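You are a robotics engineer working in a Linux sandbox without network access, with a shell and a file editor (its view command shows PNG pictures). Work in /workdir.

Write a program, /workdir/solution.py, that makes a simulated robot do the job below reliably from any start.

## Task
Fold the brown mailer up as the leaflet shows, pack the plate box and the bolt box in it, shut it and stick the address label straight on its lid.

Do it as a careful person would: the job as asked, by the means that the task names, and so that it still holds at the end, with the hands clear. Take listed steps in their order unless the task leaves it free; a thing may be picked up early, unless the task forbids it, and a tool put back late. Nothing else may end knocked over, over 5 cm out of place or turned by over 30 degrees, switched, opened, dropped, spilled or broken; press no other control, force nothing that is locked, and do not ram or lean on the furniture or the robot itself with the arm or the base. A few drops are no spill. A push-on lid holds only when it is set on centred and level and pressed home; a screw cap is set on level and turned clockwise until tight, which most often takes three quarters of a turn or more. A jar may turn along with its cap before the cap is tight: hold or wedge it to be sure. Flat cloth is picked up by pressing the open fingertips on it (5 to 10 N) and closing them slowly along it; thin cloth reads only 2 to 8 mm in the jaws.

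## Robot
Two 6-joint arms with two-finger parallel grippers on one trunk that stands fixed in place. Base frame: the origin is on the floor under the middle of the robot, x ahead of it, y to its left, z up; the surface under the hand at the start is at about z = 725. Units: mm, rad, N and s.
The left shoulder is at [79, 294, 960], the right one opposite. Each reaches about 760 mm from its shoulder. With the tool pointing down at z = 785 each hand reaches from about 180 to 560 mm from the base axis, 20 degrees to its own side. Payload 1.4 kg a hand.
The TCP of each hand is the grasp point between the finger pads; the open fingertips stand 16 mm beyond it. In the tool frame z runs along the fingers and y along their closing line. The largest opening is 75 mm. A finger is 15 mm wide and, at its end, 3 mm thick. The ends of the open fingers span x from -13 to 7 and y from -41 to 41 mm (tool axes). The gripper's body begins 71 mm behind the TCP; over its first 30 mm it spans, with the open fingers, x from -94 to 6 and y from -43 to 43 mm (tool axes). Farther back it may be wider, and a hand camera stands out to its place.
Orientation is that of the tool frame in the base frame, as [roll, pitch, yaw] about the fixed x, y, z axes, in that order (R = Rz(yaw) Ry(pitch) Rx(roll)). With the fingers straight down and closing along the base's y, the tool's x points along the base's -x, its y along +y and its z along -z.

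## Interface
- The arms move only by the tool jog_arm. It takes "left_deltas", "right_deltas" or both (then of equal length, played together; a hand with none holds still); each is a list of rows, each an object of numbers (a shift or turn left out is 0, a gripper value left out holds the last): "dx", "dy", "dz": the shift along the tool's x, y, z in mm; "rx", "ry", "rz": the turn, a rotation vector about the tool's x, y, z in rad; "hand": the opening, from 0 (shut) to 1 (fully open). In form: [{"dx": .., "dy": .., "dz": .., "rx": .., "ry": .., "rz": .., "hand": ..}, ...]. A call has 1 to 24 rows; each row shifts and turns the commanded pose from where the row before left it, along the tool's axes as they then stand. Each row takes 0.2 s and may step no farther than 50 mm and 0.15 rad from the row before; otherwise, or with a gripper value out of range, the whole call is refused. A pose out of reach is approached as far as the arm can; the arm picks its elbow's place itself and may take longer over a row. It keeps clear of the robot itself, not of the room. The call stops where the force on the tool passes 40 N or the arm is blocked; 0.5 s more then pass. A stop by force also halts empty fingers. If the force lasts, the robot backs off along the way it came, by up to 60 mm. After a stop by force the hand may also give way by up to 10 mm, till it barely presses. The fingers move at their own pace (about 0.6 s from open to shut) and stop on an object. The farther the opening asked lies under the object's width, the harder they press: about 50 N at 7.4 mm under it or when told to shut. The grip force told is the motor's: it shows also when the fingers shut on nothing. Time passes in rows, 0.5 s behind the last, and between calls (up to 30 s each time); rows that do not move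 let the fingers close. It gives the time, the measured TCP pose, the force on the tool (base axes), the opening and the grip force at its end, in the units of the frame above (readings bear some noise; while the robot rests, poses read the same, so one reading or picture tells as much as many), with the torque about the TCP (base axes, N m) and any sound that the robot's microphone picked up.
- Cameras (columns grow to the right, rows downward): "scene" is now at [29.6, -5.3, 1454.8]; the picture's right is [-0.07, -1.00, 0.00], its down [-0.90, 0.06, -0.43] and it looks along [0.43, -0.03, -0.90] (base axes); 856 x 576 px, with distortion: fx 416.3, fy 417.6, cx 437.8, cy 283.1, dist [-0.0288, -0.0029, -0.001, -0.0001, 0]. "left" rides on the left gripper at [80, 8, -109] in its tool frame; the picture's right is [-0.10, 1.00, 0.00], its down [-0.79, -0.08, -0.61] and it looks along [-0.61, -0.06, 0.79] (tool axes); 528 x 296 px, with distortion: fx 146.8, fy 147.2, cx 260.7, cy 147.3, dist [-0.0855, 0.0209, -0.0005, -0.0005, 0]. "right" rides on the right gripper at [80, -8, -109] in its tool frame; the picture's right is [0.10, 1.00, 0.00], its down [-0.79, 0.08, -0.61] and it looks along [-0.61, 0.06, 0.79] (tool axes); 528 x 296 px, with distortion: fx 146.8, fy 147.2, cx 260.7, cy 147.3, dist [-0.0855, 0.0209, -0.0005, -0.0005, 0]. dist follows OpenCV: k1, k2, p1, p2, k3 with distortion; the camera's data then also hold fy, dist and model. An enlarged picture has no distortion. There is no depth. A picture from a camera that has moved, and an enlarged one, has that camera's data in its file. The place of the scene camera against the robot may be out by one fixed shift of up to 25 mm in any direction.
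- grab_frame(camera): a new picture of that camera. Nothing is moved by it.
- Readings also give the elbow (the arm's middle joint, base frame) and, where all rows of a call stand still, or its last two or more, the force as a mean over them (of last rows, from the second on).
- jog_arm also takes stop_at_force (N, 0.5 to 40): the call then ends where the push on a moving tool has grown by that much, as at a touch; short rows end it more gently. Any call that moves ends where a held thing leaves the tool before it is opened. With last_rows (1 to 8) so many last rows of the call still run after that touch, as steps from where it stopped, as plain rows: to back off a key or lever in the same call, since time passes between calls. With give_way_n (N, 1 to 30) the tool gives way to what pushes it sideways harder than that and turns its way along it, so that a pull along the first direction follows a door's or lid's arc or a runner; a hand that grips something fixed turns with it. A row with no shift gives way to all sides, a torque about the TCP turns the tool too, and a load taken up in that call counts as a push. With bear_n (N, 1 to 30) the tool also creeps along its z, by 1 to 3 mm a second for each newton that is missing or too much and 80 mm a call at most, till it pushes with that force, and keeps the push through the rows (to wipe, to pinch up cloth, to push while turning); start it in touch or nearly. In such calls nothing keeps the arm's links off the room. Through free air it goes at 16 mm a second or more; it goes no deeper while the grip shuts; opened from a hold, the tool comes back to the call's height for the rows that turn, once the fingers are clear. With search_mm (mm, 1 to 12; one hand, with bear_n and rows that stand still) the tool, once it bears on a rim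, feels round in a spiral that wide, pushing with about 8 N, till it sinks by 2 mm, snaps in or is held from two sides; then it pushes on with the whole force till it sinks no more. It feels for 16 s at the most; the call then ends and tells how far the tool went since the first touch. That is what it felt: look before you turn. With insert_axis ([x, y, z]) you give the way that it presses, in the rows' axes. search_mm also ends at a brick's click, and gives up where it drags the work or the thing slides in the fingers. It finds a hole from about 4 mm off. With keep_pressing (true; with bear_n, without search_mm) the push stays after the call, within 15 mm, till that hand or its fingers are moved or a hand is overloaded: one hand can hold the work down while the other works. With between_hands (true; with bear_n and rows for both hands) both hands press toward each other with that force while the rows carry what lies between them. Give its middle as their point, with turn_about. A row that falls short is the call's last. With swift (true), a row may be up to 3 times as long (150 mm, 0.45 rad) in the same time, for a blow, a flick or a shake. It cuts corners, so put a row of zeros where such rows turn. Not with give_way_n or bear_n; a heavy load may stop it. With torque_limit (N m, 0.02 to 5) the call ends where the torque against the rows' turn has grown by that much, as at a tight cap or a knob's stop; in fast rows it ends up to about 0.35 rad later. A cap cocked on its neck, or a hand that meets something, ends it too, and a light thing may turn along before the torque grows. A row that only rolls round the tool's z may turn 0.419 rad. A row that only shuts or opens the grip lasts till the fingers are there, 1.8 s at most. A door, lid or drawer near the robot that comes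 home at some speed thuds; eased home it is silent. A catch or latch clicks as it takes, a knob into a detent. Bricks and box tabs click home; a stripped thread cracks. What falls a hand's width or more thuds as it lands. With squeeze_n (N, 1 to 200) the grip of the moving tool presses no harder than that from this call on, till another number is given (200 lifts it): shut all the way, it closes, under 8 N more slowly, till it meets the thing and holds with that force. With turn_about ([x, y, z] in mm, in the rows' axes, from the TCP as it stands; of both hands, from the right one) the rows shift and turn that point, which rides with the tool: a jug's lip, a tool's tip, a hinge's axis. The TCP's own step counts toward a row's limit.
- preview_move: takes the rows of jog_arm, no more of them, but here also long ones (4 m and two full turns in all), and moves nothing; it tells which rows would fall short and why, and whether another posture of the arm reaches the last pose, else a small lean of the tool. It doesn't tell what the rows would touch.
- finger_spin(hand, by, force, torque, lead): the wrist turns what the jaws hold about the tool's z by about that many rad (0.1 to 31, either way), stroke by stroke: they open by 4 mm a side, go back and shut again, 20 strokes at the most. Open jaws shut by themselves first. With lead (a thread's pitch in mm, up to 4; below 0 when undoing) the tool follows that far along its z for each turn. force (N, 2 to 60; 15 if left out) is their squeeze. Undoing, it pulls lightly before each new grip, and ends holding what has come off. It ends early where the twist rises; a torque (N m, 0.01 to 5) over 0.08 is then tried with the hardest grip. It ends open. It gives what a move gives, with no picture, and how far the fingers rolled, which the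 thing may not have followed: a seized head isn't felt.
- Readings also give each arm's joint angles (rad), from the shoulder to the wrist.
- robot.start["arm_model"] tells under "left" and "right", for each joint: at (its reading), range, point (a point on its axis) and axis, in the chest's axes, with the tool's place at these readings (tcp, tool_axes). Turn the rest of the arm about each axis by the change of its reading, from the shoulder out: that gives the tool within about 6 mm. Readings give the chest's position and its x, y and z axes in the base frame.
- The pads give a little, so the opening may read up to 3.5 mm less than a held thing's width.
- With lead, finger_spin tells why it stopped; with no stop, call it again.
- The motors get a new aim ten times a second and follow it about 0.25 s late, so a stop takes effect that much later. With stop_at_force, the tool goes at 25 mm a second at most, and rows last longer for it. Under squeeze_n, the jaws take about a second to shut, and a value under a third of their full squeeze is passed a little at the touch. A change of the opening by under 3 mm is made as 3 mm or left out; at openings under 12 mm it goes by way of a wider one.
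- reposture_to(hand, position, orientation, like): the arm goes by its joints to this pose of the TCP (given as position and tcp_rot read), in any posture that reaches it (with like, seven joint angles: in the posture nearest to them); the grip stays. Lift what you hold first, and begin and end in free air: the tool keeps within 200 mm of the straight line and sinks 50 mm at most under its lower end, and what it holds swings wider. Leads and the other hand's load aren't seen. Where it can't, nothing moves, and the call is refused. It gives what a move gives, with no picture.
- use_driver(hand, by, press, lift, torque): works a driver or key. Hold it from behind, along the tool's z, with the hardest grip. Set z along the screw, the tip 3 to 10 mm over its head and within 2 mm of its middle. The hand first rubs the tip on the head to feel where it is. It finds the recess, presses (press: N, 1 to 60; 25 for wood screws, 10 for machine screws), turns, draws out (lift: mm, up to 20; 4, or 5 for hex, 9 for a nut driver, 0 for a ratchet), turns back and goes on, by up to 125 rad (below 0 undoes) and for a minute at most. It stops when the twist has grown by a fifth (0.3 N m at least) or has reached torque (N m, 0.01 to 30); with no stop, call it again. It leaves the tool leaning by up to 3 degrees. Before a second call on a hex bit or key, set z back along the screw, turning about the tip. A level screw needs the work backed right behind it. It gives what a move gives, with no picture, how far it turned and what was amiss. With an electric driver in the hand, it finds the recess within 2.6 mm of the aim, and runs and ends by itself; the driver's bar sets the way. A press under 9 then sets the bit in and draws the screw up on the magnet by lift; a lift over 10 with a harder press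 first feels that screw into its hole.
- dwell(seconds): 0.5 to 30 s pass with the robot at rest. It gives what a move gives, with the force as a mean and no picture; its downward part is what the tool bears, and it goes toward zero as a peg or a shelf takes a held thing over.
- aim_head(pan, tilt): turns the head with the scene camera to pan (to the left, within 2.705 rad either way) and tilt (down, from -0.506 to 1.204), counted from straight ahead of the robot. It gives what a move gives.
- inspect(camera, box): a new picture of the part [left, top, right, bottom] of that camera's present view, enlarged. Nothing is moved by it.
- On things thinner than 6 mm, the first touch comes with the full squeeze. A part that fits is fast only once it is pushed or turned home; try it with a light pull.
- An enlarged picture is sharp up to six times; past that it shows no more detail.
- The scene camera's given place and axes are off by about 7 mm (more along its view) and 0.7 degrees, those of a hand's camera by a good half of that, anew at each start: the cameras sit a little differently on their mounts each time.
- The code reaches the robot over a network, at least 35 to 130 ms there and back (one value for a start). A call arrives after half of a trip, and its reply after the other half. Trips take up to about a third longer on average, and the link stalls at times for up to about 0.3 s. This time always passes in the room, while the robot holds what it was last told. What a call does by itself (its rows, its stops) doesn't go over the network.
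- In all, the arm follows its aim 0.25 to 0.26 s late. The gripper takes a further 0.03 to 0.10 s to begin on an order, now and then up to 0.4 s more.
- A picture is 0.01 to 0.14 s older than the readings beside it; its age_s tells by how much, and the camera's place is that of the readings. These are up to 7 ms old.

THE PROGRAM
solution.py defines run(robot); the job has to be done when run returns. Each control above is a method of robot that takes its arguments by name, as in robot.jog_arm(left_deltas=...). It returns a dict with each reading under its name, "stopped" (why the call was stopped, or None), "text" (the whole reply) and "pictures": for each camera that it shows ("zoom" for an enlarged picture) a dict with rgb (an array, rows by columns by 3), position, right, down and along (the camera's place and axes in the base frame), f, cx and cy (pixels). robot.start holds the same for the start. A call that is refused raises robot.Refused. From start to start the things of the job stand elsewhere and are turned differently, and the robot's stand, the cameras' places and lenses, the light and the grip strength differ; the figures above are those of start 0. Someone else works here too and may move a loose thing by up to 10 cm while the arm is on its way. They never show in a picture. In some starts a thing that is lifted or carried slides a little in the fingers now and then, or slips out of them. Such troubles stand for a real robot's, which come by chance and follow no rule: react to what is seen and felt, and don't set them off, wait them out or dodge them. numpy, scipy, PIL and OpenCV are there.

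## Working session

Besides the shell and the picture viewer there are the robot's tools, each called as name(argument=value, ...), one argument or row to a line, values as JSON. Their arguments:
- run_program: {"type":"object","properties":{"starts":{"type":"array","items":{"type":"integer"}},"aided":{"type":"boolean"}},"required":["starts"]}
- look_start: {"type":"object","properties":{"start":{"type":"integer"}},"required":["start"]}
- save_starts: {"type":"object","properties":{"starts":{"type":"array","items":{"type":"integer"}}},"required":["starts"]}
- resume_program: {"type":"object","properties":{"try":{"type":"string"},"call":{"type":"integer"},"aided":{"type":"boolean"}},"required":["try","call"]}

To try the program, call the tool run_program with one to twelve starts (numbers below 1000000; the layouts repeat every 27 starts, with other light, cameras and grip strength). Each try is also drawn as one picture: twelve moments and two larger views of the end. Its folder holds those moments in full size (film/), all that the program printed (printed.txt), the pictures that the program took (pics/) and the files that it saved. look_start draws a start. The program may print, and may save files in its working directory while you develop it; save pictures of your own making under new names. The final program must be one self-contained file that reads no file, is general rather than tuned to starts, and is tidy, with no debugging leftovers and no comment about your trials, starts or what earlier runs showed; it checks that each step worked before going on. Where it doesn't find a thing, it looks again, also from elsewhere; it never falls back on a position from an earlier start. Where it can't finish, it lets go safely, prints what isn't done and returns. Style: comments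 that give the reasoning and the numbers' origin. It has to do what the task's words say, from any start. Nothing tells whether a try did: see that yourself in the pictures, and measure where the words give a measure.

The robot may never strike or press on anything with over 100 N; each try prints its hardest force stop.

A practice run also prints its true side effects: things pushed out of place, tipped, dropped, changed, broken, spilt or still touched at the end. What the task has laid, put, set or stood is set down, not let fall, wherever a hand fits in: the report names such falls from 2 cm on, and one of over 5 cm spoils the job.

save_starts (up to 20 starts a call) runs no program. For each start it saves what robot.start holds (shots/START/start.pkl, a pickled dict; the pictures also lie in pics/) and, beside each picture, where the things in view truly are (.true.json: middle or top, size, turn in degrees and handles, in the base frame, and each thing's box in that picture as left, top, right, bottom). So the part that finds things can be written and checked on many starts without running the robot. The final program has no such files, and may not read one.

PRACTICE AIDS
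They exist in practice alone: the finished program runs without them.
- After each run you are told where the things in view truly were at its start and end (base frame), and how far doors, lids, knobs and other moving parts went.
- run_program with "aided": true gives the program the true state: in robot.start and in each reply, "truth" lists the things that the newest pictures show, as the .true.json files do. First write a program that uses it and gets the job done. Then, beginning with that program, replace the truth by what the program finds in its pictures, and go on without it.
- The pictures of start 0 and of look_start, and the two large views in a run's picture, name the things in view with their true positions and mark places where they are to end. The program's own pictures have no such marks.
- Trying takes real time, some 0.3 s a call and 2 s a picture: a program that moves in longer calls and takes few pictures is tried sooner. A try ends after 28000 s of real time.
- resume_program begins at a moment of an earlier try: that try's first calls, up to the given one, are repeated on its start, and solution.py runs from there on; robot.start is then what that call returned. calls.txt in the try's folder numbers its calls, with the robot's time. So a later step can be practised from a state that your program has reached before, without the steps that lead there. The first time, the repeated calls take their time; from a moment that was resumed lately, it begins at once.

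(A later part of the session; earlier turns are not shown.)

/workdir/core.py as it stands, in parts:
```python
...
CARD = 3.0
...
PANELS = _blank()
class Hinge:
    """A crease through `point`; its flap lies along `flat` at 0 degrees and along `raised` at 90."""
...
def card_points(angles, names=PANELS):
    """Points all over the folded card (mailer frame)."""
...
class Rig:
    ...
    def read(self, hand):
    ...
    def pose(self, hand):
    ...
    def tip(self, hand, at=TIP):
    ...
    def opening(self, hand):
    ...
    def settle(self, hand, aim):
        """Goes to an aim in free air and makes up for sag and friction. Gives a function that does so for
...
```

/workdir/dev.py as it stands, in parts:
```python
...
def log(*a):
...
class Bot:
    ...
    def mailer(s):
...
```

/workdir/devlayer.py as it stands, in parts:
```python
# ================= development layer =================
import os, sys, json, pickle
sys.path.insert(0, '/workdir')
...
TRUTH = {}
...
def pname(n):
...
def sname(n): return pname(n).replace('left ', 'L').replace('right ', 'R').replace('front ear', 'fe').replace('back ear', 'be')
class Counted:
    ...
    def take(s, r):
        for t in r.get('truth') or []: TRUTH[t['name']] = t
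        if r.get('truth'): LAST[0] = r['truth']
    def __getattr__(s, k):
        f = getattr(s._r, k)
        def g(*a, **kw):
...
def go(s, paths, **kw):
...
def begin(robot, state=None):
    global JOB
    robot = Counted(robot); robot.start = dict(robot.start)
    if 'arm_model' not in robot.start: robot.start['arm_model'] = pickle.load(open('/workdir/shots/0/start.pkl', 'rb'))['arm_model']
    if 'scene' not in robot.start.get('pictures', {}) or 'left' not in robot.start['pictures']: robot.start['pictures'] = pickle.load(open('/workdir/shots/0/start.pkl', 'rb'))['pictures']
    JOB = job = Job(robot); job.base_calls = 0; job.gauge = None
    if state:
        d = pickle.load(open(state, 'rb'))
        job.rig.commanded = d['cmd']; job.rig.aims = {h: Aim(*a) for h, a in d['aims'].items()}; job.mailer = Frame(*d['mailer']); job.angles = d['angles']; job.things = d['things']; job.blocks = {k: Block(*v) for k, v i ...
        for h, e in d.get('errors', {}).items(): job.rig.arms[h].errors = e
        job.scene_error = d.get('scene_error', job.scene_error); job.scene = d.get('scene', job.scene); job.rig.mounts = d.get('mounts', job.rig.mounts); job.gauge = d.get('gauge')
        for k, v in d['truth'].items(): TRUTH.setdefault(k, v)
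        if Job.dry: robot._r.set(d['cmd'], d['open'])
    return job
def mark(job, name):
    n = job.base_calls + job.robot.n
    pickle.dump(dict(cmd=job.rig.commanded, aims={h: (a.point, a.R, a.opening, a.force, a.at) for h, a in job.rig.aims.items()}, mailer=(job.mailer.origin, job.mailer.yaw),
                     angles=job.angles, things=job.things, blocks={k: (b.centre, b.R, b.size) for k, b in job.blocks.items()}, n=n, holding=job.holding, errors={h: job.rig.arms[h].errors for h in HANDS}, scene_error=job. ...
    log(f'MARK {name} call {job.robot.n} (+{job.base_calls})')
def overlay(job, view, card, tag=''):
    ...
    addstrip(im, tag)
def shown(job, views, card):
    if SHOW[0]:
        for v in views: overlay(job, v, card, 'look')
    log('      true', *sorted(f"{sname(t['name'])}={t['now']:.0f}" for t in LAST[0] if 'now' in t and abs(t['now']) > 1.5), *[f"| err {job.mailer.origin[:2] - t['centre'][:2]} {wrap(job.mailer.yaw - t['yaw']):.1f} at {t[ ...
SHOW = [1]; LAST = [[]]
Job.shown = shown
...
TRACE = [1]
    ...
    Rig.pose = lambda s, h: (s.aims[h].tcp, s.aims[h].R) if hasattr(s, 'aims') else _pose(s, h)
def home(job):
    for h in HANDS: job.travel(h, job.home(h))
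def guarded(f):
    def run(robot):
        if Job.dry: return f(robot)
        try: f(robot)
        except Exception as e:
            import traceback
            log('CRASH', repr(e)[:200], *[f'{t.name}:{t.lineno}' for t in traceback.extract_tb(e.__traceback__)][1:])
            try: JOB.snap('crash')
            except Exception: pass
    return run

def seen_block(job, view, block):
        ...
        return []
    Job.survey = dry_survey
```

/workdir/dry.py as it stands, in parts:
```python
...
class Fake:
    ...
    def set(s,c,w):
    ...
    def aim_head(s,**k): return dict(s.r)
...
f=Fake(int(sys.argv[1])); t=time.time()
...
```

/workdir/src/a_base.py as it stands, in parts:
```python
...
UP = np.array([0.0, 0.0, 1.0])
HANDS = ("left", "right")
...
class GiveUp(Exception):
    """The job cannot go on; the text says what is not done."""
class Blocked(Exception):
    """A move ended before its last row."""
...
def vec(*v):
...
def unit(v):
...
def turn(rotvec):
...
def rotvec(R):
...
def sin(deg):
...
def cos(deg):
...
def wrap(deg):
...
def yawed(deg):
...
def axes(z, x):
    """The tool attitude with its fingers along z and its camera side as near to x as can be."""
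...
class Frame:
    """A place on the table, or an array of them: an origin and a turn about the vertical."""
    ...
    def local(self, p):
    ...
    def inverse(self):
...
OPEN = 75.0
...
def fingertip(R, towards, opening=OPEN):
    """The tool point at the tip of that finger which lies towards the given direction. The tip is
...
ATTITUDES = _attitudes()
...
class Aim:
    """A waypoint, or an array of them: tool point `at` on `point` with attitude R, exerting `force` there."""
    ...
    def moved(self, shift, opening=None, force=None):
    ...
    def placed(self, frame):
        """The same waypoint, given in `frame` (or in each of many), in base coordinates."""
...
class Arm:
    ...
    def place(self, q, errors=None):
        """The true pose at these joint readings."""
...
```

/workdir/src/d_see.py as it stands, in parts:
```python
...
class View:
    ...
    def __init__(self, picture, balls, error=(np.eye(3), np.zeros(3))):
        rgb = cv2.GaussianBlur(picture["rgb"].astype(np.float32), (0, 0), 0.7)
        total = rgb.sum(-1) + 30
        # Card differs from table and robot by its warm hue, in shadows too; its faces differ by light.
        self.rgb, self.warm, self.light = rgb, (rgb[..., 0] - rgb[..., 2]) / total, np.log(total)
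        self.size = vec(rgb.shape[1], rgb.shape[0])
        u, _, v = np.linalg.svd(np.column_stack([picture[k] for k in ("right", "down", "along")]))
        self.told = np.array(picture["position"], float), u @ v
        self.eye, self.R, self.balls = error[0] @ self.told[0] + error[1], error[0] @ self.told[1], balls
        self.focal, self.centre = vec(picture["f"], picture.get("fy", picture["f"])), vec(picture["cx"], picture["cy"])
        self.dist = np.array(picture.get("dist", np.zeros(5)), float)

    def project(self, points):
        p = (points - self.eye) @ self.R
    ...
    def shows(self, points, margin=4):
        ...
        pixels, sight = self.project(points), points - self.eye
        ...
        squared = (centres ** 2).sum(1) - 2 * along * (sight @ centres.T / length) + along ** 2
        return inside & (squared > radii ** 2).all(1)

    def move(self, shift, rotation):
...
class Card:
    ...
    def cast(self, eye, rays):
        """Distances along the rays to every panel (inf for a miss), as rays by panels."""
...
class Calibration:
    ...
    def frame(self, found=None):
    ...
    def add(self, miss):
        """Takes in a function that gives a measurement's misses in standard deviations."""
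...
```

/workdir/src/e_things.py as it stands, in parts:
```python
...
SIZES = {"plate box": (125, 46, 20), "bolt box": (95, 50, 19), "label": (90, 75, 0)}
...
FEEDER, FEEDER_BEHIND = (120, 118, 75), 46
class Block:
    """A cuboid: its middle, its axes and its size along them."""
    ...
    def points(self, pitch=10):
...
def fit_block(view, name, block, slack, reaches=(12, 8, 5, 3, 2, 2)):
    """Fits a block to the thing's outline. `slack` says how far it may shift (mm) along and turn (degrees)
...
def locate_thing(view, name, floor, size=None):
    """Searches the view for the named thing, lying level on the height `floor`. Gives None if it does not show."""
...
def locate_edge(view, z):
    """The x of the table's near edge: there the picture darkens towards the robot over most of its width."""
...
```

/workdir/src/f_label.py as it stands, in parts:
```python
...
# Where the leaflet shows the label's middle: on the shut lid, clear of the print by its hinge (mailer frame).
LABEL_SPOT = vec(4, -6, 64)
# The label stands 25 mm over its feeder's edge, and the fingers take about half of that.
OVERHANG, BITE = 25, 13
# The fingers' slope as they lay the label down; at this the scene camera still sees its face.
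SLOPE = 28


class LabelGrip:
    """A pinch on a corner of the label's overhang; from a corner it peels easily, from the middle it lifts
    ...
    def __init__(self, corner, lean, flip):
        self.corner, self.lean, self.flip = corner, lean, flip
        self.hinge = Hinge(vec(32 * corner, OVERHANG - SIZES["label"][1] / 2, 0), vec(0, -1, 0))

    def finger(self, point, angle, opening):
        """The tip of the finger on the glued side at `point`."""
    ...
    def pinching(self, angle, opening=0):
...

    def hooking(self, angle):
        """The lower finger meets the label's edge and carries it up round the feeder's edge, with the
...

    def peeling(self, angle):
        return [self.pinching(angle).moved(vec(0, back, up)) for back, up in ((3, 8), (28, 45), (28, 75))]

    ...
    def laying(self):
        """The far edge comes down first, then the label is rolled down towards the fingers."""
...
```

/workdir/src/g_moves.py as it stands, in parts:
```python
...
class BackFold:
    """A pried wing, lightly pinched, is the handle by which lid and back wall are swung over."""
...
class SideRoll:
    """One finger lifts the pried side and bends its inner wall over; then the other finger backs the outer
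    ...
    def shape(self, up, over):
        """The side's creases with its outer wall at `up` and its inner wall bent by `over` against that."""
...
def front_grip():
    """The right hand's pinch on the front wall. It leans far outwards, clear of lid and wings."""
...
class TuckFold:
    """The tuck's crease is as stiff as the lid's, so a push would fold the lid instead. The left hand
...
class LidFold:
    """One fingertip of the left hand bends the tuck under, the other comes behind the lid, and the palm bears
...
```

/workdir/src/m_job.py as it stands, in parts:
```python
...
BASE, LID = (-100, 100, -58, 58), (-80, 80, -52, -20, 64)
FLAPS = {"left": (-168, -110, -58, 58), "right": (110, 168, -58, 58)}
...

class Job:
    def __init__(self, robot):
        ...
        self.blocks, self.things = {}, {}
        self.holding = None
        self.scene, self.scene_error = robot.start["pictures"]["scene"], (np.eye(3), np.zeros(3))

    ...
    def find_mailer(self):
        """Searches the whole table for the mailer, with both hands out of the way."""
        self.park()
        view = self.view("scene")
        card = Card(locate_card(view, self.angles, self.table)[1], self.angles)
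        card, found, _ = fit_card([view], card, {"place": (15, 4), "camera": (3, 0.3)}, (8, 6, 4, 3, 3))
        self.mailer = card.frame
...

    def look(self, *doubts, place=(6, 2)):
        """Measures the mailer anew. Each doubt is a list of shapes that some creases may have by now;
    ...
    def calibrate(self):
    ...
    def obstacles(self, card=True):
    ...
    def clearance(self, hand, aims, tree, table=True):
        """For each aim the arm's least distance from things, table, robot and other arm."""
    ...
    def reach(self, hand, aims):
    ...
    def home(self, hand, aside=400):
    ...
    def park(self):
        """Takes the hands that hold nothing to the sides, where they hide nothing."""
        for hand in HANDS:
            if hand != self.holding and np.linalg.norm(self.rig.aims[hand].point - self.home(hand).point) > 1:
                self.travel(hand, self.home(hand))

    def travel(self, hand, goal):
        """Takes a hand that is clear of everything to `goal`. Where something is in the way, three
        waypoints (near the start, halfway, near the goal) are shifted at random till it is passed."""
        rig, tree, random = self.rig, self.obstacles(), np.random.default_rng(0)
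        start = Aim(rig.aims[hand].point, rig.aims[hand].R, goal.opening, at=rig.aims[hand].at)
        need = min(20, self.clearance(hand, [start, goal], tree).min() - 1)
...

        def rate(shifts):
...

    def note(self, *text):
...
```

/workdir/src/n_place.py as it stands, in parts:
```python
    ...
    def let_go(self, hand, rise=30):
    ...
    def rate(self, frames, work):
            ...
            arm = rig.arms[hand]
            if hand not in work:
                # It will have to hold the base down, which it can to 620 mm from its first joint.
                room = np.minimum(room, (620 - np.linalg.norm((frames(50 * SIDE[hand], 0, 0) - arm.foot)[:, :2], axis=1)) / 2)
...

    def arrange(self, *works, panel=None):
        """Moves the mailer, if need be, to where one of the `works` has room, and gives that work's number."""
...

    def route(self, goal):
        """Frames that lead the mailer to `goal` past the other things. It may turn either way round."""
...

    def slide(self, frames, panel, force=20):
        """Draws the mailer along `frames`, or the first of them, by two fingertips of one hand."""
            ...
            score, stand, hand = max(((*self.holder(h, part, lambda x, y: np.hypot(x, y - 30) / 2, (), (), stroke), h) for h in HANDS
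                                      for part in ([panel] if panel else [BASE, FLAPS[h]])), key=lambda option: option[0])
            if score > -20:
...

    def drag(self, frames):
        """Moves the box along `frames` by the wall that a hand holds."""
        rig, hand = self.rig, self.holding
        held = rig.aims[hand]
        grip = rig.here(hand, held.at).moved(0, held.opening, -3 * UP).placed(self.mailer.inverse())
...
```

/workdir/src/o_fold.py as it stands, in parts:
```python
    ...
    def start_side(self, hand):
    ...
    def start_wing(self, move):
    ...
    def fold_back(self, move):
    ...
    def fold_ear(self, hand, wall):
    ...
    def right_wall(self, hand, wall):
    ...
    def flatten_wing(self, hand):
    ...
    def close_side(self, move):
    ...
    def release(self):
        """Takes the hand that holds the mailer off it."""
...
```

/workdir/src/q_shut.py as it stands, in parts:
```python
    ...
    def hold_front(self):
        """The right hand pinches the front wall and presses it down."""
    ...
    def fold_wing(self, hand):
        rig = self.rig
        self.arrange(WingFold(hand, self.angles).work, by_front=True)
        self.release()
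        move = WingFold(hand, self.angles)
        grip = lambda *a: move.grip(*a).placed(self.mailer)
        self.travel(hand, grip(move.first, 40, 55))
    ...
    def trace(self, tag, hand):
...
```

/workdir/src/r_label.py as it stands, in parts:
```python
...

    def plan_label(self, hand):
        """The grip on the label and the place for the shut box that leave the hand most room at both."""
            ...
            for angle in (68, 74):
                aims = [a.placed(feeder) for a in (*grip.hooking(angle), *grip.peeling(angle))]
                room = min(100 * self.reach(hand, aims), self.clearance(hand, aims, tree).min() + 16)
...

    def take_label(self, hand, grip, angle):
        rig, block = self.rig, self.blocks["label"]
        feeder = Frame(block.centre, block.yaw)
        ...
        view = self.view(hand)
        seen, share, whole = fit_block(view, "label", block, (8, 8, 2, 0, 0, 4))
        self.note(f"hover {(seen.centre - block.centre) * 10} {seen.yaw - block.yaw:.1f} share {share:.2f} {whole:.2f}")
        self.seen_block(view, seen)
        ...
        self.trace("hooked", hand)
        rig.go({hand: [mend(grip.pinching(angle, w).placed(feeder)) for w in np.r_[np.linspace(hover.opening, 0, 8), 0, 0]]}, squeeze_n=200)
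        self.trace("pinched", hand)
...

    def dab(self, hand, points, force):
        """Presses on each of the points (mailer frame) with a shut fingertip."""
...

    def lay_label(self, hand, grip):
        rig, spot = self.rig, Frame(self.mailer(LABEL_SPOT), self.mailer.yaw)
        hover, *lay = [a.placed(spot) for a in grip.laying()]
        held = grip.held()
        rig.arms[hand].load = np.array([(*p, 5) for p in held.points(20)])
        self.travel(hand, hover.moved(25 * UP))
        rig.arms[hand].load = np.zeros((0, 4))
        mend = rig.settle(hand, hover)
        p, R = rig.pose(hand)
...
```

```bash
cd /workdir && python3 - <<'EOF'
s=open('src/n_place.py').read()
old=s[s.index("    def arrange(self"):s.index("    def route(self")]
new='''    def arrange(self, *works):
        """Moves the mailer, if need be, to where one of the `works` has room, and gives that work's number."""
        x, y, yaw = np.reshape(np.meshgrid(range(340, 520, 15), range(-180, 290, 20), range(-130, -45, 8)), (3, -1))
        places, rooms, handle = Frame(np.c_[x, y, 0 * x + self.table], yaw), None, self.handle()
        worth = lambda frames, *parts: np.interp(self.rate(frames, together(*parts)), (-100, 10, 20, 35), (-320, 10, 20, 26))
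        for _ in range(8):
            here = np.array([worth(self.mailer[None], work)[0] for work in works])
            if here.max() < 14 and rooms is None:
                rooms = np.max([worth(places, work, handle) for work in works], 0)
            if rooms is None or here.max() > min(rooms.max() - 6, 14):
                break
            scores = rooms - 0.02 * np.linalg.norm(places.origin - self.mailer.origin, axis=1) - 0.04 * np.abs(wrap(places.yaw - self.mailer.yaw))
            goal = places[scores.argmax()]
            self.note(f"arrange from {self.mailer.origin[:2]} {self.mailer.yaw:.0f} worth {here} to {goal.origin[:2]} {goal.yaw:.0f} worth {rooms[scores.argmax()]:.0f}")
            (self.drag if handle else self.slide)(self.route(goal))
        self.note(f"arranged {self.mailer.origin[:2]} {self.mailer.yaw:.0f} worth {here}")
        return int(here.argmax())

    def handle(self):
        """The pinch on a wall by which the box can be dragged, as work; none if it has to be slid."""
        if self.holding and self.rig.aims[self.holding].opening < 10:
            return {self.holding: [self.rig.aims[self.holding].placed(self.mailer.inverse())]}
        return {"right": [front_grip()]} if all(map(self.side_closed, HANDS)) and self.bent("lid") < 45 else {}

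    def bent(self, *creases):
        return sum(self.angles.get(name, 0.0) for name in creases)

    def side_closed(self, hand):
        return self.bent(f"{hand} outer") > 78 and self.bent(f"{hand} outer", f"{hand} top", f"{hand} inner") > 250

'''
s=s.replace(old,new)
s=s.replace("    def slide(self, frames, panel, force=20):","    def slide(self, frames, force=20):")
s=s.replace('''        self.park()
        for count in (10, 6, 4, 2):''','''        self.release()
        self.park()
        for count in (10, 6, 4, 2):''')
s=s.replace("for part in ([panel] if panel else [BASE, FLAPS[h]]))","for part in ([LID] if self.bent('lid') > 45 else [BASE] + [FLAPS[h]] * (self.bent(f'{h} outer') < 8)))")
s=s.replace('''        rig, hand = self.rig, self.holding
        held = rig.aims[hand]''','''        self.park()
        self.hold_front()
        rig, hand = self.rig, self.holding
        held = rig.aims[hand]''')
s=s.replace("            if hand not in work:\n","            if hand not in work and not self.side_closed('left'):\n")
open('src/n_place.py','w').write(s)
s=open('src/q_shut.py').read()
s=s.replace(", by_front=True","")
open('src/q_shut.py','w').write(s)
s=open('src/m_job.py').read()
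s=s.replace('''class Job:''','''def together(*works):
    return {hand: sum((work.get(hand, []) for work in works), []) for hand in HANDS if any(hand in work for work in works)}


def sweep(name, low, high, step=20):
    return [{name: angle} for angle in np.arange(low, high + 1, step)]


class Job:''')
open('src/m_job.py','w').write(s)

s=open('src/d_see.py').read()
s=s.replace('''        self.dist = np.array(picture.get("dist", np.zeros(5)), float)
''','''        self.dist = np.array(picture.get("dist", np.zeros(5)), float)
        self.card = None                   # set where the mailer may hide the thing that is sought
''')
s=s.replace('''        return inside & (squared > radii ** 2).all(1)
''','''        if self.card is not None:
            inside &= self.card.cast(self.eye, unit(sight)).min(1) > length[:, 0]
        return inside & (squared > radii ** 2).all(1)
''')
open('src/d_see.py','w').write(s)
EOF
cat > src/p_pack.py <<'EOF'

    # ------------------------------------------------------------ packing

    def remember(self, name, block):
        self.blocks[name], self.things[name] = block, block.points()
        if name == "label":
            self.things["feeder"] = Block(block(0, FEEDER_BEHIND, -FEEDER[2] / 2), block.R, FEEDER).points()

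    def survey(self, names):
        """Finds the named things with the scene camera, moving the arms out of its way as need be.
        Gives those that it did not find."""
        missing = list(names)
        for aside in (400, 120, 560):
            for hand in {"right" if name == "label" else "left" for name in missing} - {self.holding}:
                self.travel(hand, self.home(hand, aside))
            view = self.view("scene")
            for name in list(missing):
                block = locate_thing(view, name, self.table + FEEDER[2] * (name == "label"))
                if block is not None:
                    block, matched, _ = fit_block(self.view("scene", block.points()), name, block, (5, 5, 0, 0, 0, 3), (6, 4, 3, 2, 2))
                    self.note(f"survey {name} {block.centre} {block.yaw:.1f} share {matched:.2f}")
                    self.remember(name, block)
                    missing.remove(name)
            if not missing:
                break
        return missing

    def choose_grip(self, name):
        """The left hand's grip (an aim in the box's own axes) and the box's turn in the mailer that leave most room."""
        block, best, cloud = self.blocks[name], (-np.inf,), self.things.pop(name)
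        tree, way = self.obstacles(), lowering(name)
        for lean, end, along in itertools.product(range(-40, 41, 10), (0, 180), (-20, -10, 0, 10, 20)):
            grip = box_grip(name, lean, end, along)
            picks = [grip.placed(block).moved(up * UP) for up in (0, 60)]
            room = min(self.clearance("left", picks, tree, table=False).min(), 100 * self.reach("left", picks))
            for flip in (0, 180):
                puts = [grip.placed(Block(place.centre, place.R @ yawed(flip), place.size)).moved(0, block.size[1] + 4) for place in way]
                rooms = room, self.room("left", puts, ("lid", "tuck", "left wing", "right wing")), 4 * self.room("left", puts, PANELS) + 20
                score = sum(min(r, 25) + 4 * min(r - 10, 0) for r in rooms) - 0.2 * abs(along) - 0.15 * abs(lean)
                if score > best[0]:
                    best = score, grip, yawed(flip), rooms, (lean, end, along, flip)
        self.note("grip", name, best[4], np.array(best[3]))
        self.things[name] = cloud
        return best[1:3]

    def pick(self, name):
        """Takes the box off the table. Gives it as a block in the tool's frame, and its turn in the mailer."""
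        rig = self.rig
        for _ in range(4):
            block, (grip, flip) = self.blocks[name], self.choose_grip(name)
            self.travel("left", grip.placed(block).moved(50 * UP))
            mend = rig.settle("left", grip.placed(block).moved(50 * UP))
            view = self.view("left")
            seen, matched, _ = fit_block(view, name, block, (8, 8, 0, 0, 0, 4))
            self.note(f"hover {(seen.centre - block.centre) * 10} {seen.yaw - block.yaw:.1f} share {matched:.2f}")
            self.seen_block(view, seen)
            if matched > 0.7:
                break
            # It has been moved since it was last seen.
            if self.survey([name]):
                raise GiveUp(f"the {name} is not to be seen")
        else:
            raise Blocked(f"the {name} does not show in the hand's camera")
        rig.go({"left": [mend(grip.placed(seen).moved(up * UP)) for up in (20, 0)]}, step=10)
        rig.go({"left": [rig.aims["left"].moved(0, 0)] * 6}, squeeze_n=20)
        self.trace("gripped", "left")
        if abs(rig.opening("left") - seen.size[1] + 1) > 5:
            raise Blocked(f"the {name} is not between the fingers")
        p, R = rig.pose("left")
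        del self.things[name]
        rig.go({"left": rig.aims["left"].moved(30 * UP)}, step=10)
        return Block((seen.centre - p) @ R * (1, 0, 1), grip.R.T, seen.size), flip

    def pack(self, name):
        rig, way = self.rig, lowering(name)
        self.arrange({"left": [box_grip(name, 15, 180, 0).placed(place) for place in way[::2]]})
        self.release()
        if self.survey([name]):
            raise GiveUp(f"the {name} is not to be seen")
        held, flip = self.pick(name)
        carrying = lambda place: Aim(place.centre, place.R @ flip @ held.R.T, 0, at=held.centre).placed(self.mailer)
        self.carry("left", held, carrying(way[0]).moved(15 * UP))
        p, R = rig.pose("left")
        view = self.view("left")
        seen, matched, _ = fit_block(view, name, Block(p + R @ held.centre, R @ held.R, held.size), (8, 1, 3, 1, 5, 1))
        self.note(f"held {held.centre * 10} {(seen.centre - p) @ R * 10} {np.degrees(rotvec(held.R.T @ R.T @ seen.R))} share {matched:.2f}")
        self.seen_block(view, seen)
        mend = rig.settle("left", carrying(way[1]))
        rig.go({"left": [mend(carrying(place)) for place in way[2:]]}, step=5)
        self.trace(f"down {self.mailer.local(rig.tip('left', held.centre))}", "left")
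        rig.go({"left": [rig.aims["left"].moved(0, held.size[1] + 6)] * 3}, squeeze_n=200)
        last = rig.aims["left"]
        rig.go({"left": [last.moved(25 * last.R @ held.R[:, 2]), mend(carrying(way[0])).moved(0, last.opening)]}, step=10)
        self.trace("out", "left")
        self.packed.add(name)

    def carry(self, hand, held, goal):
        self.rig.arms[hand].load = np.array([(*p, 5) for p in held.points(20)])
        try:
            self.travel(hand, goal)
        finally:
            self.rig.arms[hand].load = np.zeros((0, 4))

    def seen_block(self, view, block):
        pass
EOF
python3 - <<'EOF'
s=open('/workdir/src/g_moves.py').read()
s+='''

def box_grip(name, lean, end, along):
    """A grip across the box, in its own axes, with the fingertips 5 mm above its underside."""
    R = yawed(end) @ axes(vec(sin(lean), 0, -cos(lean)), vec(1, 0, 0))
    return Aim((along, 0, 5 - SIZES[name][2] / 2), R, SIZES[name][1] + 22, at=fingertip(R, UP) * (1, 0, 1))


def lowering(name):
    """The box's places on its way into the mailer. The fingers are too thick to stand between a box and a
    wall, so the first box goes to the back wall tilted."""
    x, tilt, ys = {"plate box": (-22, 22, (0, 8, 16, 31, 31)), "bolt box": (15, 0, (-14, -22, -23, -18, -18))}[name]
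    floor = CARD + SIZES[name][1] / 2 * sin(tilt) + SIZES[name][2] / 2 * cos(tilt)
    return [Block((x, y, floor + up), turn(vec(np.radians(tilt), 0, 0)), SIZES[name]) for y, up in zip(ys, (80, 40, 20, 3, -1.5))]
'''
open('/workdir/src/g_moves.py','w').write(s)
s=open('/workdir/src/m_job.py').read()
s=s.replace("        self.holding = None\n","        self.holding, self.packed = None, set()\n",1)
s=s.replace('''        rig, tree, random = self.rig, self.obstacles(), np.random.default_rng(0)
''','''        rig, random = self.rig, np.random.default_rng(0)
        if np.linalg.norm(goal.point - rig.aims[hand].point) < 1 and np.allclose(goal.R, rig.aims[hand].R):
            return
        tree = self.obstacles()
''')
s=s.replace("if hand != self.holding and np.linalg.norm(self.rig.aims[hand].point - self.home(hand).point) > 1:","if hand != self.holding:")
open('/workdir/src/m_job.py','w').write(s)

s=open('/workdir/src/r_label.py').read()
old=s[s.index("    def plan_label"):s.index("    def take_label")]
new='''    def label_grips(self):
        """The right hand's best grips on the label where it lies."""
        feeder, options = Frame(self.blocks["label"].centre, self.blocks["label"].yaw), []
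        tree = cKDTree(np.vstack([cloud for name, cloud in self.things.items() if name != "label"]))
        for corner, lean, flip in itertools.product((1, -1), range(-45, 46, 15), (0, 180)):
            grip = LabelGrip(corner, lean, flip)
            aims = [a.placed(feeder) for a in (*grip.hooking(), *grip.peeling())]
            room = min(100 * self.reach("right", aims), self.clearance("right", aims, tree).min() + 16)
            options.append((min(room, 15) - 0.05 * abs(lean - 20 * corner), grip))
        options.sort(key=lambda option: -option[0])
        self.note("label grips", *[f"{s:.0f}:{g.corner}/{g.lean}/{g.flip}" for s, g in options[:6]])
        return [grip for score, grip in options[:5] if score > options[0][0] - 5]

'''
s=s.replace(old,new)
s=s.replace("def take_label(self, hand, grip, angle):\n        rig, block = self.rig, self.blocks[\"label\"]","def take_label(self, grip):\n        rig, hand, block = self.rig, \"right\", self.blocks[\"label\"]")
s=s.replace("grip.hooking(angle)","grip.hooking()").replace("grip.pinching(angle, w)","grip.pinching(PEEL, w)").replace("grip.peeling(angle)","grip.peeling()")
s=s.replace("seen, share, whole","seen, matched, whole").replace("{share:.2f}","{matched:.2f}")
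s=s.replace("def lay_label(self, hand, grip):\n        rig, spot = self.rig,","def lay_label(self, grip):\n        rig, hand, spot = self.rig, \"right\",")
s=s.replace('''        rig.arms[hand].load = np.array([(*p, 5) for p in held.points(20)])
        self.travel(hand, hover.moved(25 * UP))
        rig.arms[hand].load = np.zeros((0, 4))
''','''        self.carry(hand, held, hover.moved(25 * UP))
''')
old=s[s.index("    def dab("):s.index("    def lay_label")]
new='''    def dab(self, points, force):
        """Presses on each of the points (mailer frame) with a shut fingertip of the left hand. It draws
        towards the front as it does so: a push the other way lets the tuck jump out."""
        rig, options = self.rig, [[Aim(p, R, 0, at=fingertip(R, UP, -2)).placed(self.mailer) for p in points] for R in ATTITUDES if R[2, 2] < -0.85]
        aims = max(options, key=lambda aims: min(self.reach("left", [a.moved(up * UP) for a in aims for up in (0, 50)]), 0.3) - 0.3 * aims[0].R[2, 2])
        self.travel("left", aims[0].moved(35 * UP))
        mend, push = rig.settle("left", aims[0].moved(15 * UP)), self.mailer.R @ vec(0, -2.5, -force)
        for aim in map(mend, aims):
            rig.go({"left": [aim.moved(12 * UP), aim, aim.moved(0, force=-6 * UP)] + [aim.moved(0, force=push)] * 3 + [aim, aim.moved(12 * UP)]}, step=10)
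        self.let_go("left", 35)

'''
s=s.replace(old,new)
open('/workdir/src/r_label.py','w').write(s)
s=open('/workdir/src/f_label.py').read()
s=s.replace("LABEL_SPOT = vec(4, -6, 64)","LABEL_SPOT = vec(4, -9, 64)")
s=s.replace('''SLOPE = 28
''','''SLOPE = 28
# The label lets go of its feeder once it is bent back by this much; at half of it the feeder is dragged along.
PEEL = 69
''')
s=s.replace("def hooking(self, angle):","def hooking(self, angle=PEEL):").replace("def peeling(self, angle):","def peeling(self, angle=PEEL):")
s=s.replace('''        self.hinge = Hinge(vec(32 * corner, OVERHANG - SIZES["label"][1] / 2, 0), vec(0, -1, 0))
''','''        self.hinge = Hinge(vec(32 * corner, OVERHANG - SIZES["label"][1] / 2, 0), vec(0, -1, 0))
        self.work = {"right": [aim.moved(LABEL_SPOT) for aim in self.laying()[::2]]}
''')
open('/workdir/src/f_label.py','w').write(s)
EOF
cat > src/s_steps.py <<'EOF'

    # ------------------------------------------------------------ the steps and their checks

    def withdraw(self):
        """Opens the hands a little, and backs them out along their fingers and upwards."""
        for hand in sorted(HANDS, key=lambda h: h == self.holding):
            here = self.rig.here(hand).moved(0, min(self.rig.opening(hand) + 14, OPEN))
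            if np.linalg.norm(here.point - self.home(hand).point) > 40:
                back = here.moved(-35 * here.R[:, 2])
                try:
                    self.rig.go({hand: [here] * 3 + [back, back.moved(45 * UP)]}, step=12, squeeze_n=200)
                except Blocked:
                    pass
        self.holding = None

    def ensure(self, what, done, step, *doubts, tries=3):
        """Takes `step` till a look at the mailer shows that it is `done`."""
        for count in range(tries + 1):
            if done():
                return
            if count == tries:
                raise GiveUp(what)
            self.begun(what, count)
            try:
                step()
                self.park()
            except Blocked as reason:
                self.note(f"BLOCKED {what}: {reason}")
                self.trace("blocked", "left")
                self.withdraw()
                self.park()
            if self.look(*doubts) < 0.55:
                self.release()
                self.find_mailer()
                self.look(*doubts, place=(15, 4))

    def begun(self, what, count):
        pass

    def get_ready(self):
        self.robot.aim_head(pan=0.08, tilt=1.05)
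        if self.find_mailer() < 0.5:
            raise GiveUp("the mailer is not to be seen")
        self.note_room()
        self.calibrate()
        self.look()
        self.note_room()

    def note_room(self):
        view = self.view("scene")
        self.edge, self.things["leaflet"] = locate_edge(view, self.table), locate_leaflet(view, self.table)
        missing = self.survey(SIZES)
        if missing:
            raise GiveUp(f"the {missing[0]} is not to be seen")
        self.park()

    def fold_walls(self):
        within = lambda low, high, *creases: lambda: low <= self.bent(*creases) <= high
        # The inner side walls can be pried only while nothing else stands in the hand's way.
        for hand in HANDS:
            self.ensure(f"the {hand} side does not come off the table", within(11, 70, f"{hand} top", f"{hand} inner"),
                        lambda: self.start_side(hand), sweep(f"{hand} inner", -10, 30))
        self.ensure("the front wall does not stand", within(76, 115, "front"), self.fold_front,
                    sweep("front", 0, 120), *[sweep(f"{hand} front ear", -60, 20) for hand in HANDS])
        moves = [BackFold(hand) for hand in HANDS]
        move = moves[self.arrange(*[m.work for m in moves])]
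        wing = f"{move.hand} wing"
        self.ensure("the lid does not come off the table", lambda: self.bent(wing) > 11 or self.bent("back") > 66,
                    lambda: self.start_wing(move), sweep(wing, 0, 40))
        self.ensure("the back wall does not stand", within(66, 110, "back"), lambda: self.fold_back(move),
                    sweep("back", 0, 100, 10), sweep(wing, -20, 40), *[sweep(f"{hand} back ear", -40, 20) for hand in HANDS])

    def fold_side(self, hand):
        within = lambda low, high, *creases: lambda: low <= self.bent(*creases) <= high
        move, wing = SideRoll(hand), f"{hand} wing"
        self.arrange(move.work)
        for wall in ("back", "front"):
            ear = f"{hand} {wall} ear"
            self.ensure(f"the {ear} is not folded in", within(72, 115, ear), lambda: self.fold_ear(hand, wall),
                        sweep(ear, -40, 120), sweep(wall, 60, 100, 10), sweep(wing, -20, 60))
        for wall in ("back", "front"):
            self.ensure(f"the {wall} wall has sunk", within(73, 115, wall), lambda: self.right_wall(hand, wall), sweep(wall, 60, 100, 10), sweep(wing, -20, 60))
        self.ensure(f"the {wing} is in the way", within(-40, 14, wing), lambda: self.flatten_wing(hand), sweep(wing, -20, 60))
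        if not self.handle():
            self.release()
        self.ensure(f"the {hand} side wall is not locked", lambda: self.side_closed(hand), lambda: self.close_side(move),
                    [move.shape(up, over) for up, over in ((0, 20), (25, 40), (50, 40), (50, 70), (50, 100), (70, 140))],
                    *[sweep(wall, 70, 100, 10) for wall in ("back", "front")])

    def pack_boxes(self):
        for name in ("plate box", "bolt box"):
            self.ensure(f"the {name} is not packed", lambda: name in self.packed, lambda: self.pack(name))

    def shut(self):
        """Shuts the box where the label can be laid on it too, and gives the grip for that."""
        for hand in HANDS:
            wing = f"{hand} wing"
            self.ensure(f"the {wing} is not folded in", lambda: 78 <= self.bent(wing) <= 110, lambda: self.fold_wing(hand), sweep(wing, -20, 120))
        grips = self.label_grips()
        shutting = together(TuckFold(self.angles).work, LidFold({**self.angles, "tuck": 68}).work, {"right": [front_grip()]})
        grip = grips[self.arrange(*[together(shutting, grip.work) for grip in grips])]
        self.ensure("the tuck is not folded", lambda: self.bent("tuck") > 50, self.fold_tuck, sweep("lid", -30, 30, 10), sweep("tuck", 0, 100))
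        self.ensure("the lid is not shut", lambda: self.bent("lid") > 70, self.fold_lid, sweep("lid", 0, 90, 10))
        self.dab([vec(0, -35, 64)], 11)
        return grip

    def label(self, grip):
        self.park()
        self.look(sweep("lid", 70, 90, 10))
        self.take_label(grip)
        self.lay_label(grip)
        self.dab([LABEL_SPOT + (x, y, 0) for y in (25, 0, -25) for x in (-30, 0, 30)], 11)
        self.park()
EOF
python3 - <<'EOF'
s=open('/workdir/devlayer.py').read()
old=s[s.index("def shown(job"):s.index("SHOW = [1]")]
new='''LOOKS = [0]
def shown(job, view, card, doubts):
    T = {pname(t['name']): t['now'] for t in LAST[0] if 'now' in t}
    if SHOW[0] > 1 or (SHOW[0] and doubts): overlay(job, view, card, job.what)
    log('      true/seen', *[f"{sname(n)}={T[n]:.0f}/{card.angles[n]:.0f}{'!' if abs(T[n] - card.angles[n]) > 9 else ''}" for n in sorted(T) if abs(T[n] - job.told.get(n, 0)) > 2.5 or abs(T[n] - card.angles[n]) > 9],
        *[f"| err {card.frame.origin[:2] - t['centre'][:2]} {wrap(card.frame.yaw - t['yaw']):.1f}" for t in LAST[0] if t['name'] == 'brown mailer'])
    job.told = {**job.told, **T}; LOOKS[0] += 1
    pickle.dump(dict(png=cv2.imencode('.png', PICS[0]['rgb'])[1], pic={k: v for k, v in PICS[0].items() if k != 'rgb'}, balls=view.balls, error=job.scene_error, mailer=(job.mailer.origin, job.mailer.yaw),
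                     prior=job.angles, doubts=doubts, truth=T, what=job.what, place=[(t['centre'], t['yaw']) for t in LAST[0] if t['name'] == 'brown mailer']), open(f'look{LOOKS[0]:02d}.pkl', 'wb'))
Job.told = {}; Job.what = ''; PICS = [None]
def begun(job, what, count):
    job.what = re.sub('^the | is not| does not', '', what)[:22]
    log(f"== {job.rig.reading['time_s']:.0f}s {job.what}{' RETRY' * bool(count)}")
    if not count and not job.dry: mark(job, re.sub(' ', '_', job.what), quiet=True)
Job.begun = begun
'''
s=s.replace(old,new)
s=s.replace("        if r.get('truth'): LAST[0] = r['truth']\n","        if r.get('truth'): LAST[0] = r['truth']\n        if 'zoom' in (r.get('pictures') or {}): PICS[0] = r['pictures']['zoom']\n")
s=s.replace("def mark(job, name):","def mark(job, name, quiet=False):")
s=s.replace("n=n, holding=job.holding,","n=n, holding=job.holding, edge=job.edge, packed=job.packed,")
s=s.replace("    log(f'MARK {name} call {job.robot.n} (+{job.base_calls})')","    open('marks.txt', 'a').write(f'{name} {n}\\n')")
s=s.replace("job.holding = d.get('holding')\n","job.holding = d.get('holding'); job.edge = d.get('edge', 0); job.packed = d.get('packed', set())\n")
s=s.replace("""    Job.survey = dry_survey
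""","""    Job.survey = dry_survey
    def dry_find(job):
        t = TRUTH['brown mailer']; job.park(); job.mailer = Frame([*t['centre'][:2], 725.], t['yaw']); return 1.0
    Job.find_mailer = dry_find
    Job.calibrate = lambda job: None
    _edge = locate_edge
    def locate_leaflet(view, z):
        e = _edge(view, z); f = TRUTH['address label']['centre']; y1 = np.clip(f[1] + 250, -150, 50)
        P = np.array([(e + 440, y, z + h) for y in np.arange(y1 - 420, y1, 10) for h in (0, 40, 80)] + [(x, y1, z + h) for x in np.arange(e + 440, 900, 10) for h in (0, 40, 80)])
        return P[cKDTree(JOB.mailer(card_points({}))).query(P)[0] > 25]
""")
s=s.replace("def home(job):\n    for h in HANDS: job.travel(h, job.home(h))","def home(job): job.park()")
s=s.replace("        if Job.dry: return f(robot)\n","        if Job.dry: return f(robot)\n        t0 = time.time()\n").replace("import os, sys, json, pickle","import os, sys, json, pickle, time")
s=s.replace("            except Exception: pass\n    return run","            except Exception: pass\n        log(f'END real {time.time() - t0:.0f}s cpu {time.process_time():.0f}s sim {JOB.rig.reading[\"time_s\"]:.0f}s calls {JOB.robot.n}')\n    return run")
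open('/workdir/devlayer.py','w').write(s)
EOF
cat > exp.py <<'EOF'
@guarded
def run(robot):
    job = begin(robot); TRACE[0] = 0
    job.get_ready()
    job.fold_walls()
    for hand in HANDS: job.fold_side(hand)
    job.pack_boxes()
    job.label(job.shut())
EOF
./build.sh exp.py && time python3 dry.py 10 '==|WARN|arrange|slide|route|grip|pusher cost [0-9]{3}|attempt [0-9]{3}|NEAR.*(box|feeder|leaflet)' 2>&1 | tail -70
```

```text
== 5s left side come off the
   arranged [394.  21.] -90 worth [26.]
== 49s right side come off th
   arranged [394.  21.] -90 worth [26.]
== 93s front wall stand
   arrange from [394.  21.] -90 worth [-60. -60.] to [490.  80.] -66 worth 24
   route cost 29 space 18
   slide left 7 of 7 score 20 at [-5. 35.  3.] z [ -0.   0. -10.]
   arranged [490.  80.] -66 worth [  24. -320.]
   arrange from [490.  80.] -66 worth [ -33. -320.] to [415.  20.] -90 worth 21
   route cost 34 space 20
   slide left 6 of 6 score 20 at [-5. 34.  3.] z [  0.  -0. -10.]
   arranged [415.  20.] -90 worth [ 21. -74.]
== 233s lid come off the table
   arranged [415.  20.] -90 worth [22.]
== 287s back wall stand
   arranged [415.  20.] -90 worth [21.]
   arranged [415.  20.] -90 worth [21.]
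== 382s left back ear folded i
== 426s left front ear folded
   pusher cost 118 166/26/-36 140/39/-40 120/39/-35 100/39/-33 100/39/-33 100/39/-33 80/39/-34 60/39/-38 60/39/-38 60/39/-38 40/39/-42 40/39/-42 40/39/-42 20/39/-46 20/39
== 478s left side wall locked
   arranged [415.  20.] -90 worth [20.]
== 552s right back ear folded
   pusher cost 201 164/52/-70 180/52/-54 164/52/-70 164/52/-87 164/52/-87 147/52/-103 147/52/-117 131/52/-133 131/52/-133 131/52/-133 131/52/-133 131/52/-145 131/52/-145 
== 594s right front ear folded
   pusher cost 142 138/26/-19 120/39/-13 120/39/-13 120/39/-13 120/39/-35 120/39/-60 120/39/-85 120/39/-107 120/39/-107 120/39/-107 140/39/-106 140/39/-122 160/39/-118 16
== 640s right side wall locked
== 706s plate box packed
   arranged [415.  20.] -90 worth [26.]
   grip plate box (0, 0, 0, 180) [25. 17. 36.]
== 726s plate box packed RETRY
   arranged [415.  20.] -90 worth [26.]
   grip plate box (0, 0, 0, 180) [25. 17. 36.]
== 737s plate box packed RETRY
   arranged [415.  20.] -90 worth [26.]
   grip plate box (0, 0, 0, 180) [25. 17. 36.]
NEAR pick left plate box -4 1876
NEAR withdraw left plate box -2 2064
Traceback (most recent call last):
  File "/workdir/dry.py", line 31, in <module>
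    try: runpy.run_path('/workdir/solution.py')['run'](f); print('dry ok',f.n,'calls',round(f.r['time_s']),'s; cpu',round(time.time()-t,1))
         ~~~~~~~~~~~~~~~~~~~~~~~~~~~~~~~~~~~~~~~~~~~~~^^^
  File "/workdir/solution.py", line 2326, in run
    if Job.dry: return f(robot)
                       ~^^^^^^^
  File "/workdir/solution.py", line 2365, in run
    job.pack_boxes()
    ~~~~~~~~~~~~~~^^
  File "/workdir/solution.py", line 2145, in pack_boxes
    self.ensure(f"the {name} is not packed", lambda: name in self.packed, lambda: self.pack(name))
    ~~~~~~~~~~~^^^^^^^^^^^^^^^^^^^^^^^^^^^^^^^^^^^^^^^^^^^^^^^^^^^^^^^^^^^^^^^^^^^^^^^^^^^^^^^^^^^
  File "/workdir/solution.py", line 2075, in ensure
    raise GiveUp(what)
<run_path>.GiveUp: the plate box is not packed
real	0m30.066s
user	0m29.648s
sys	0m0.423s
```

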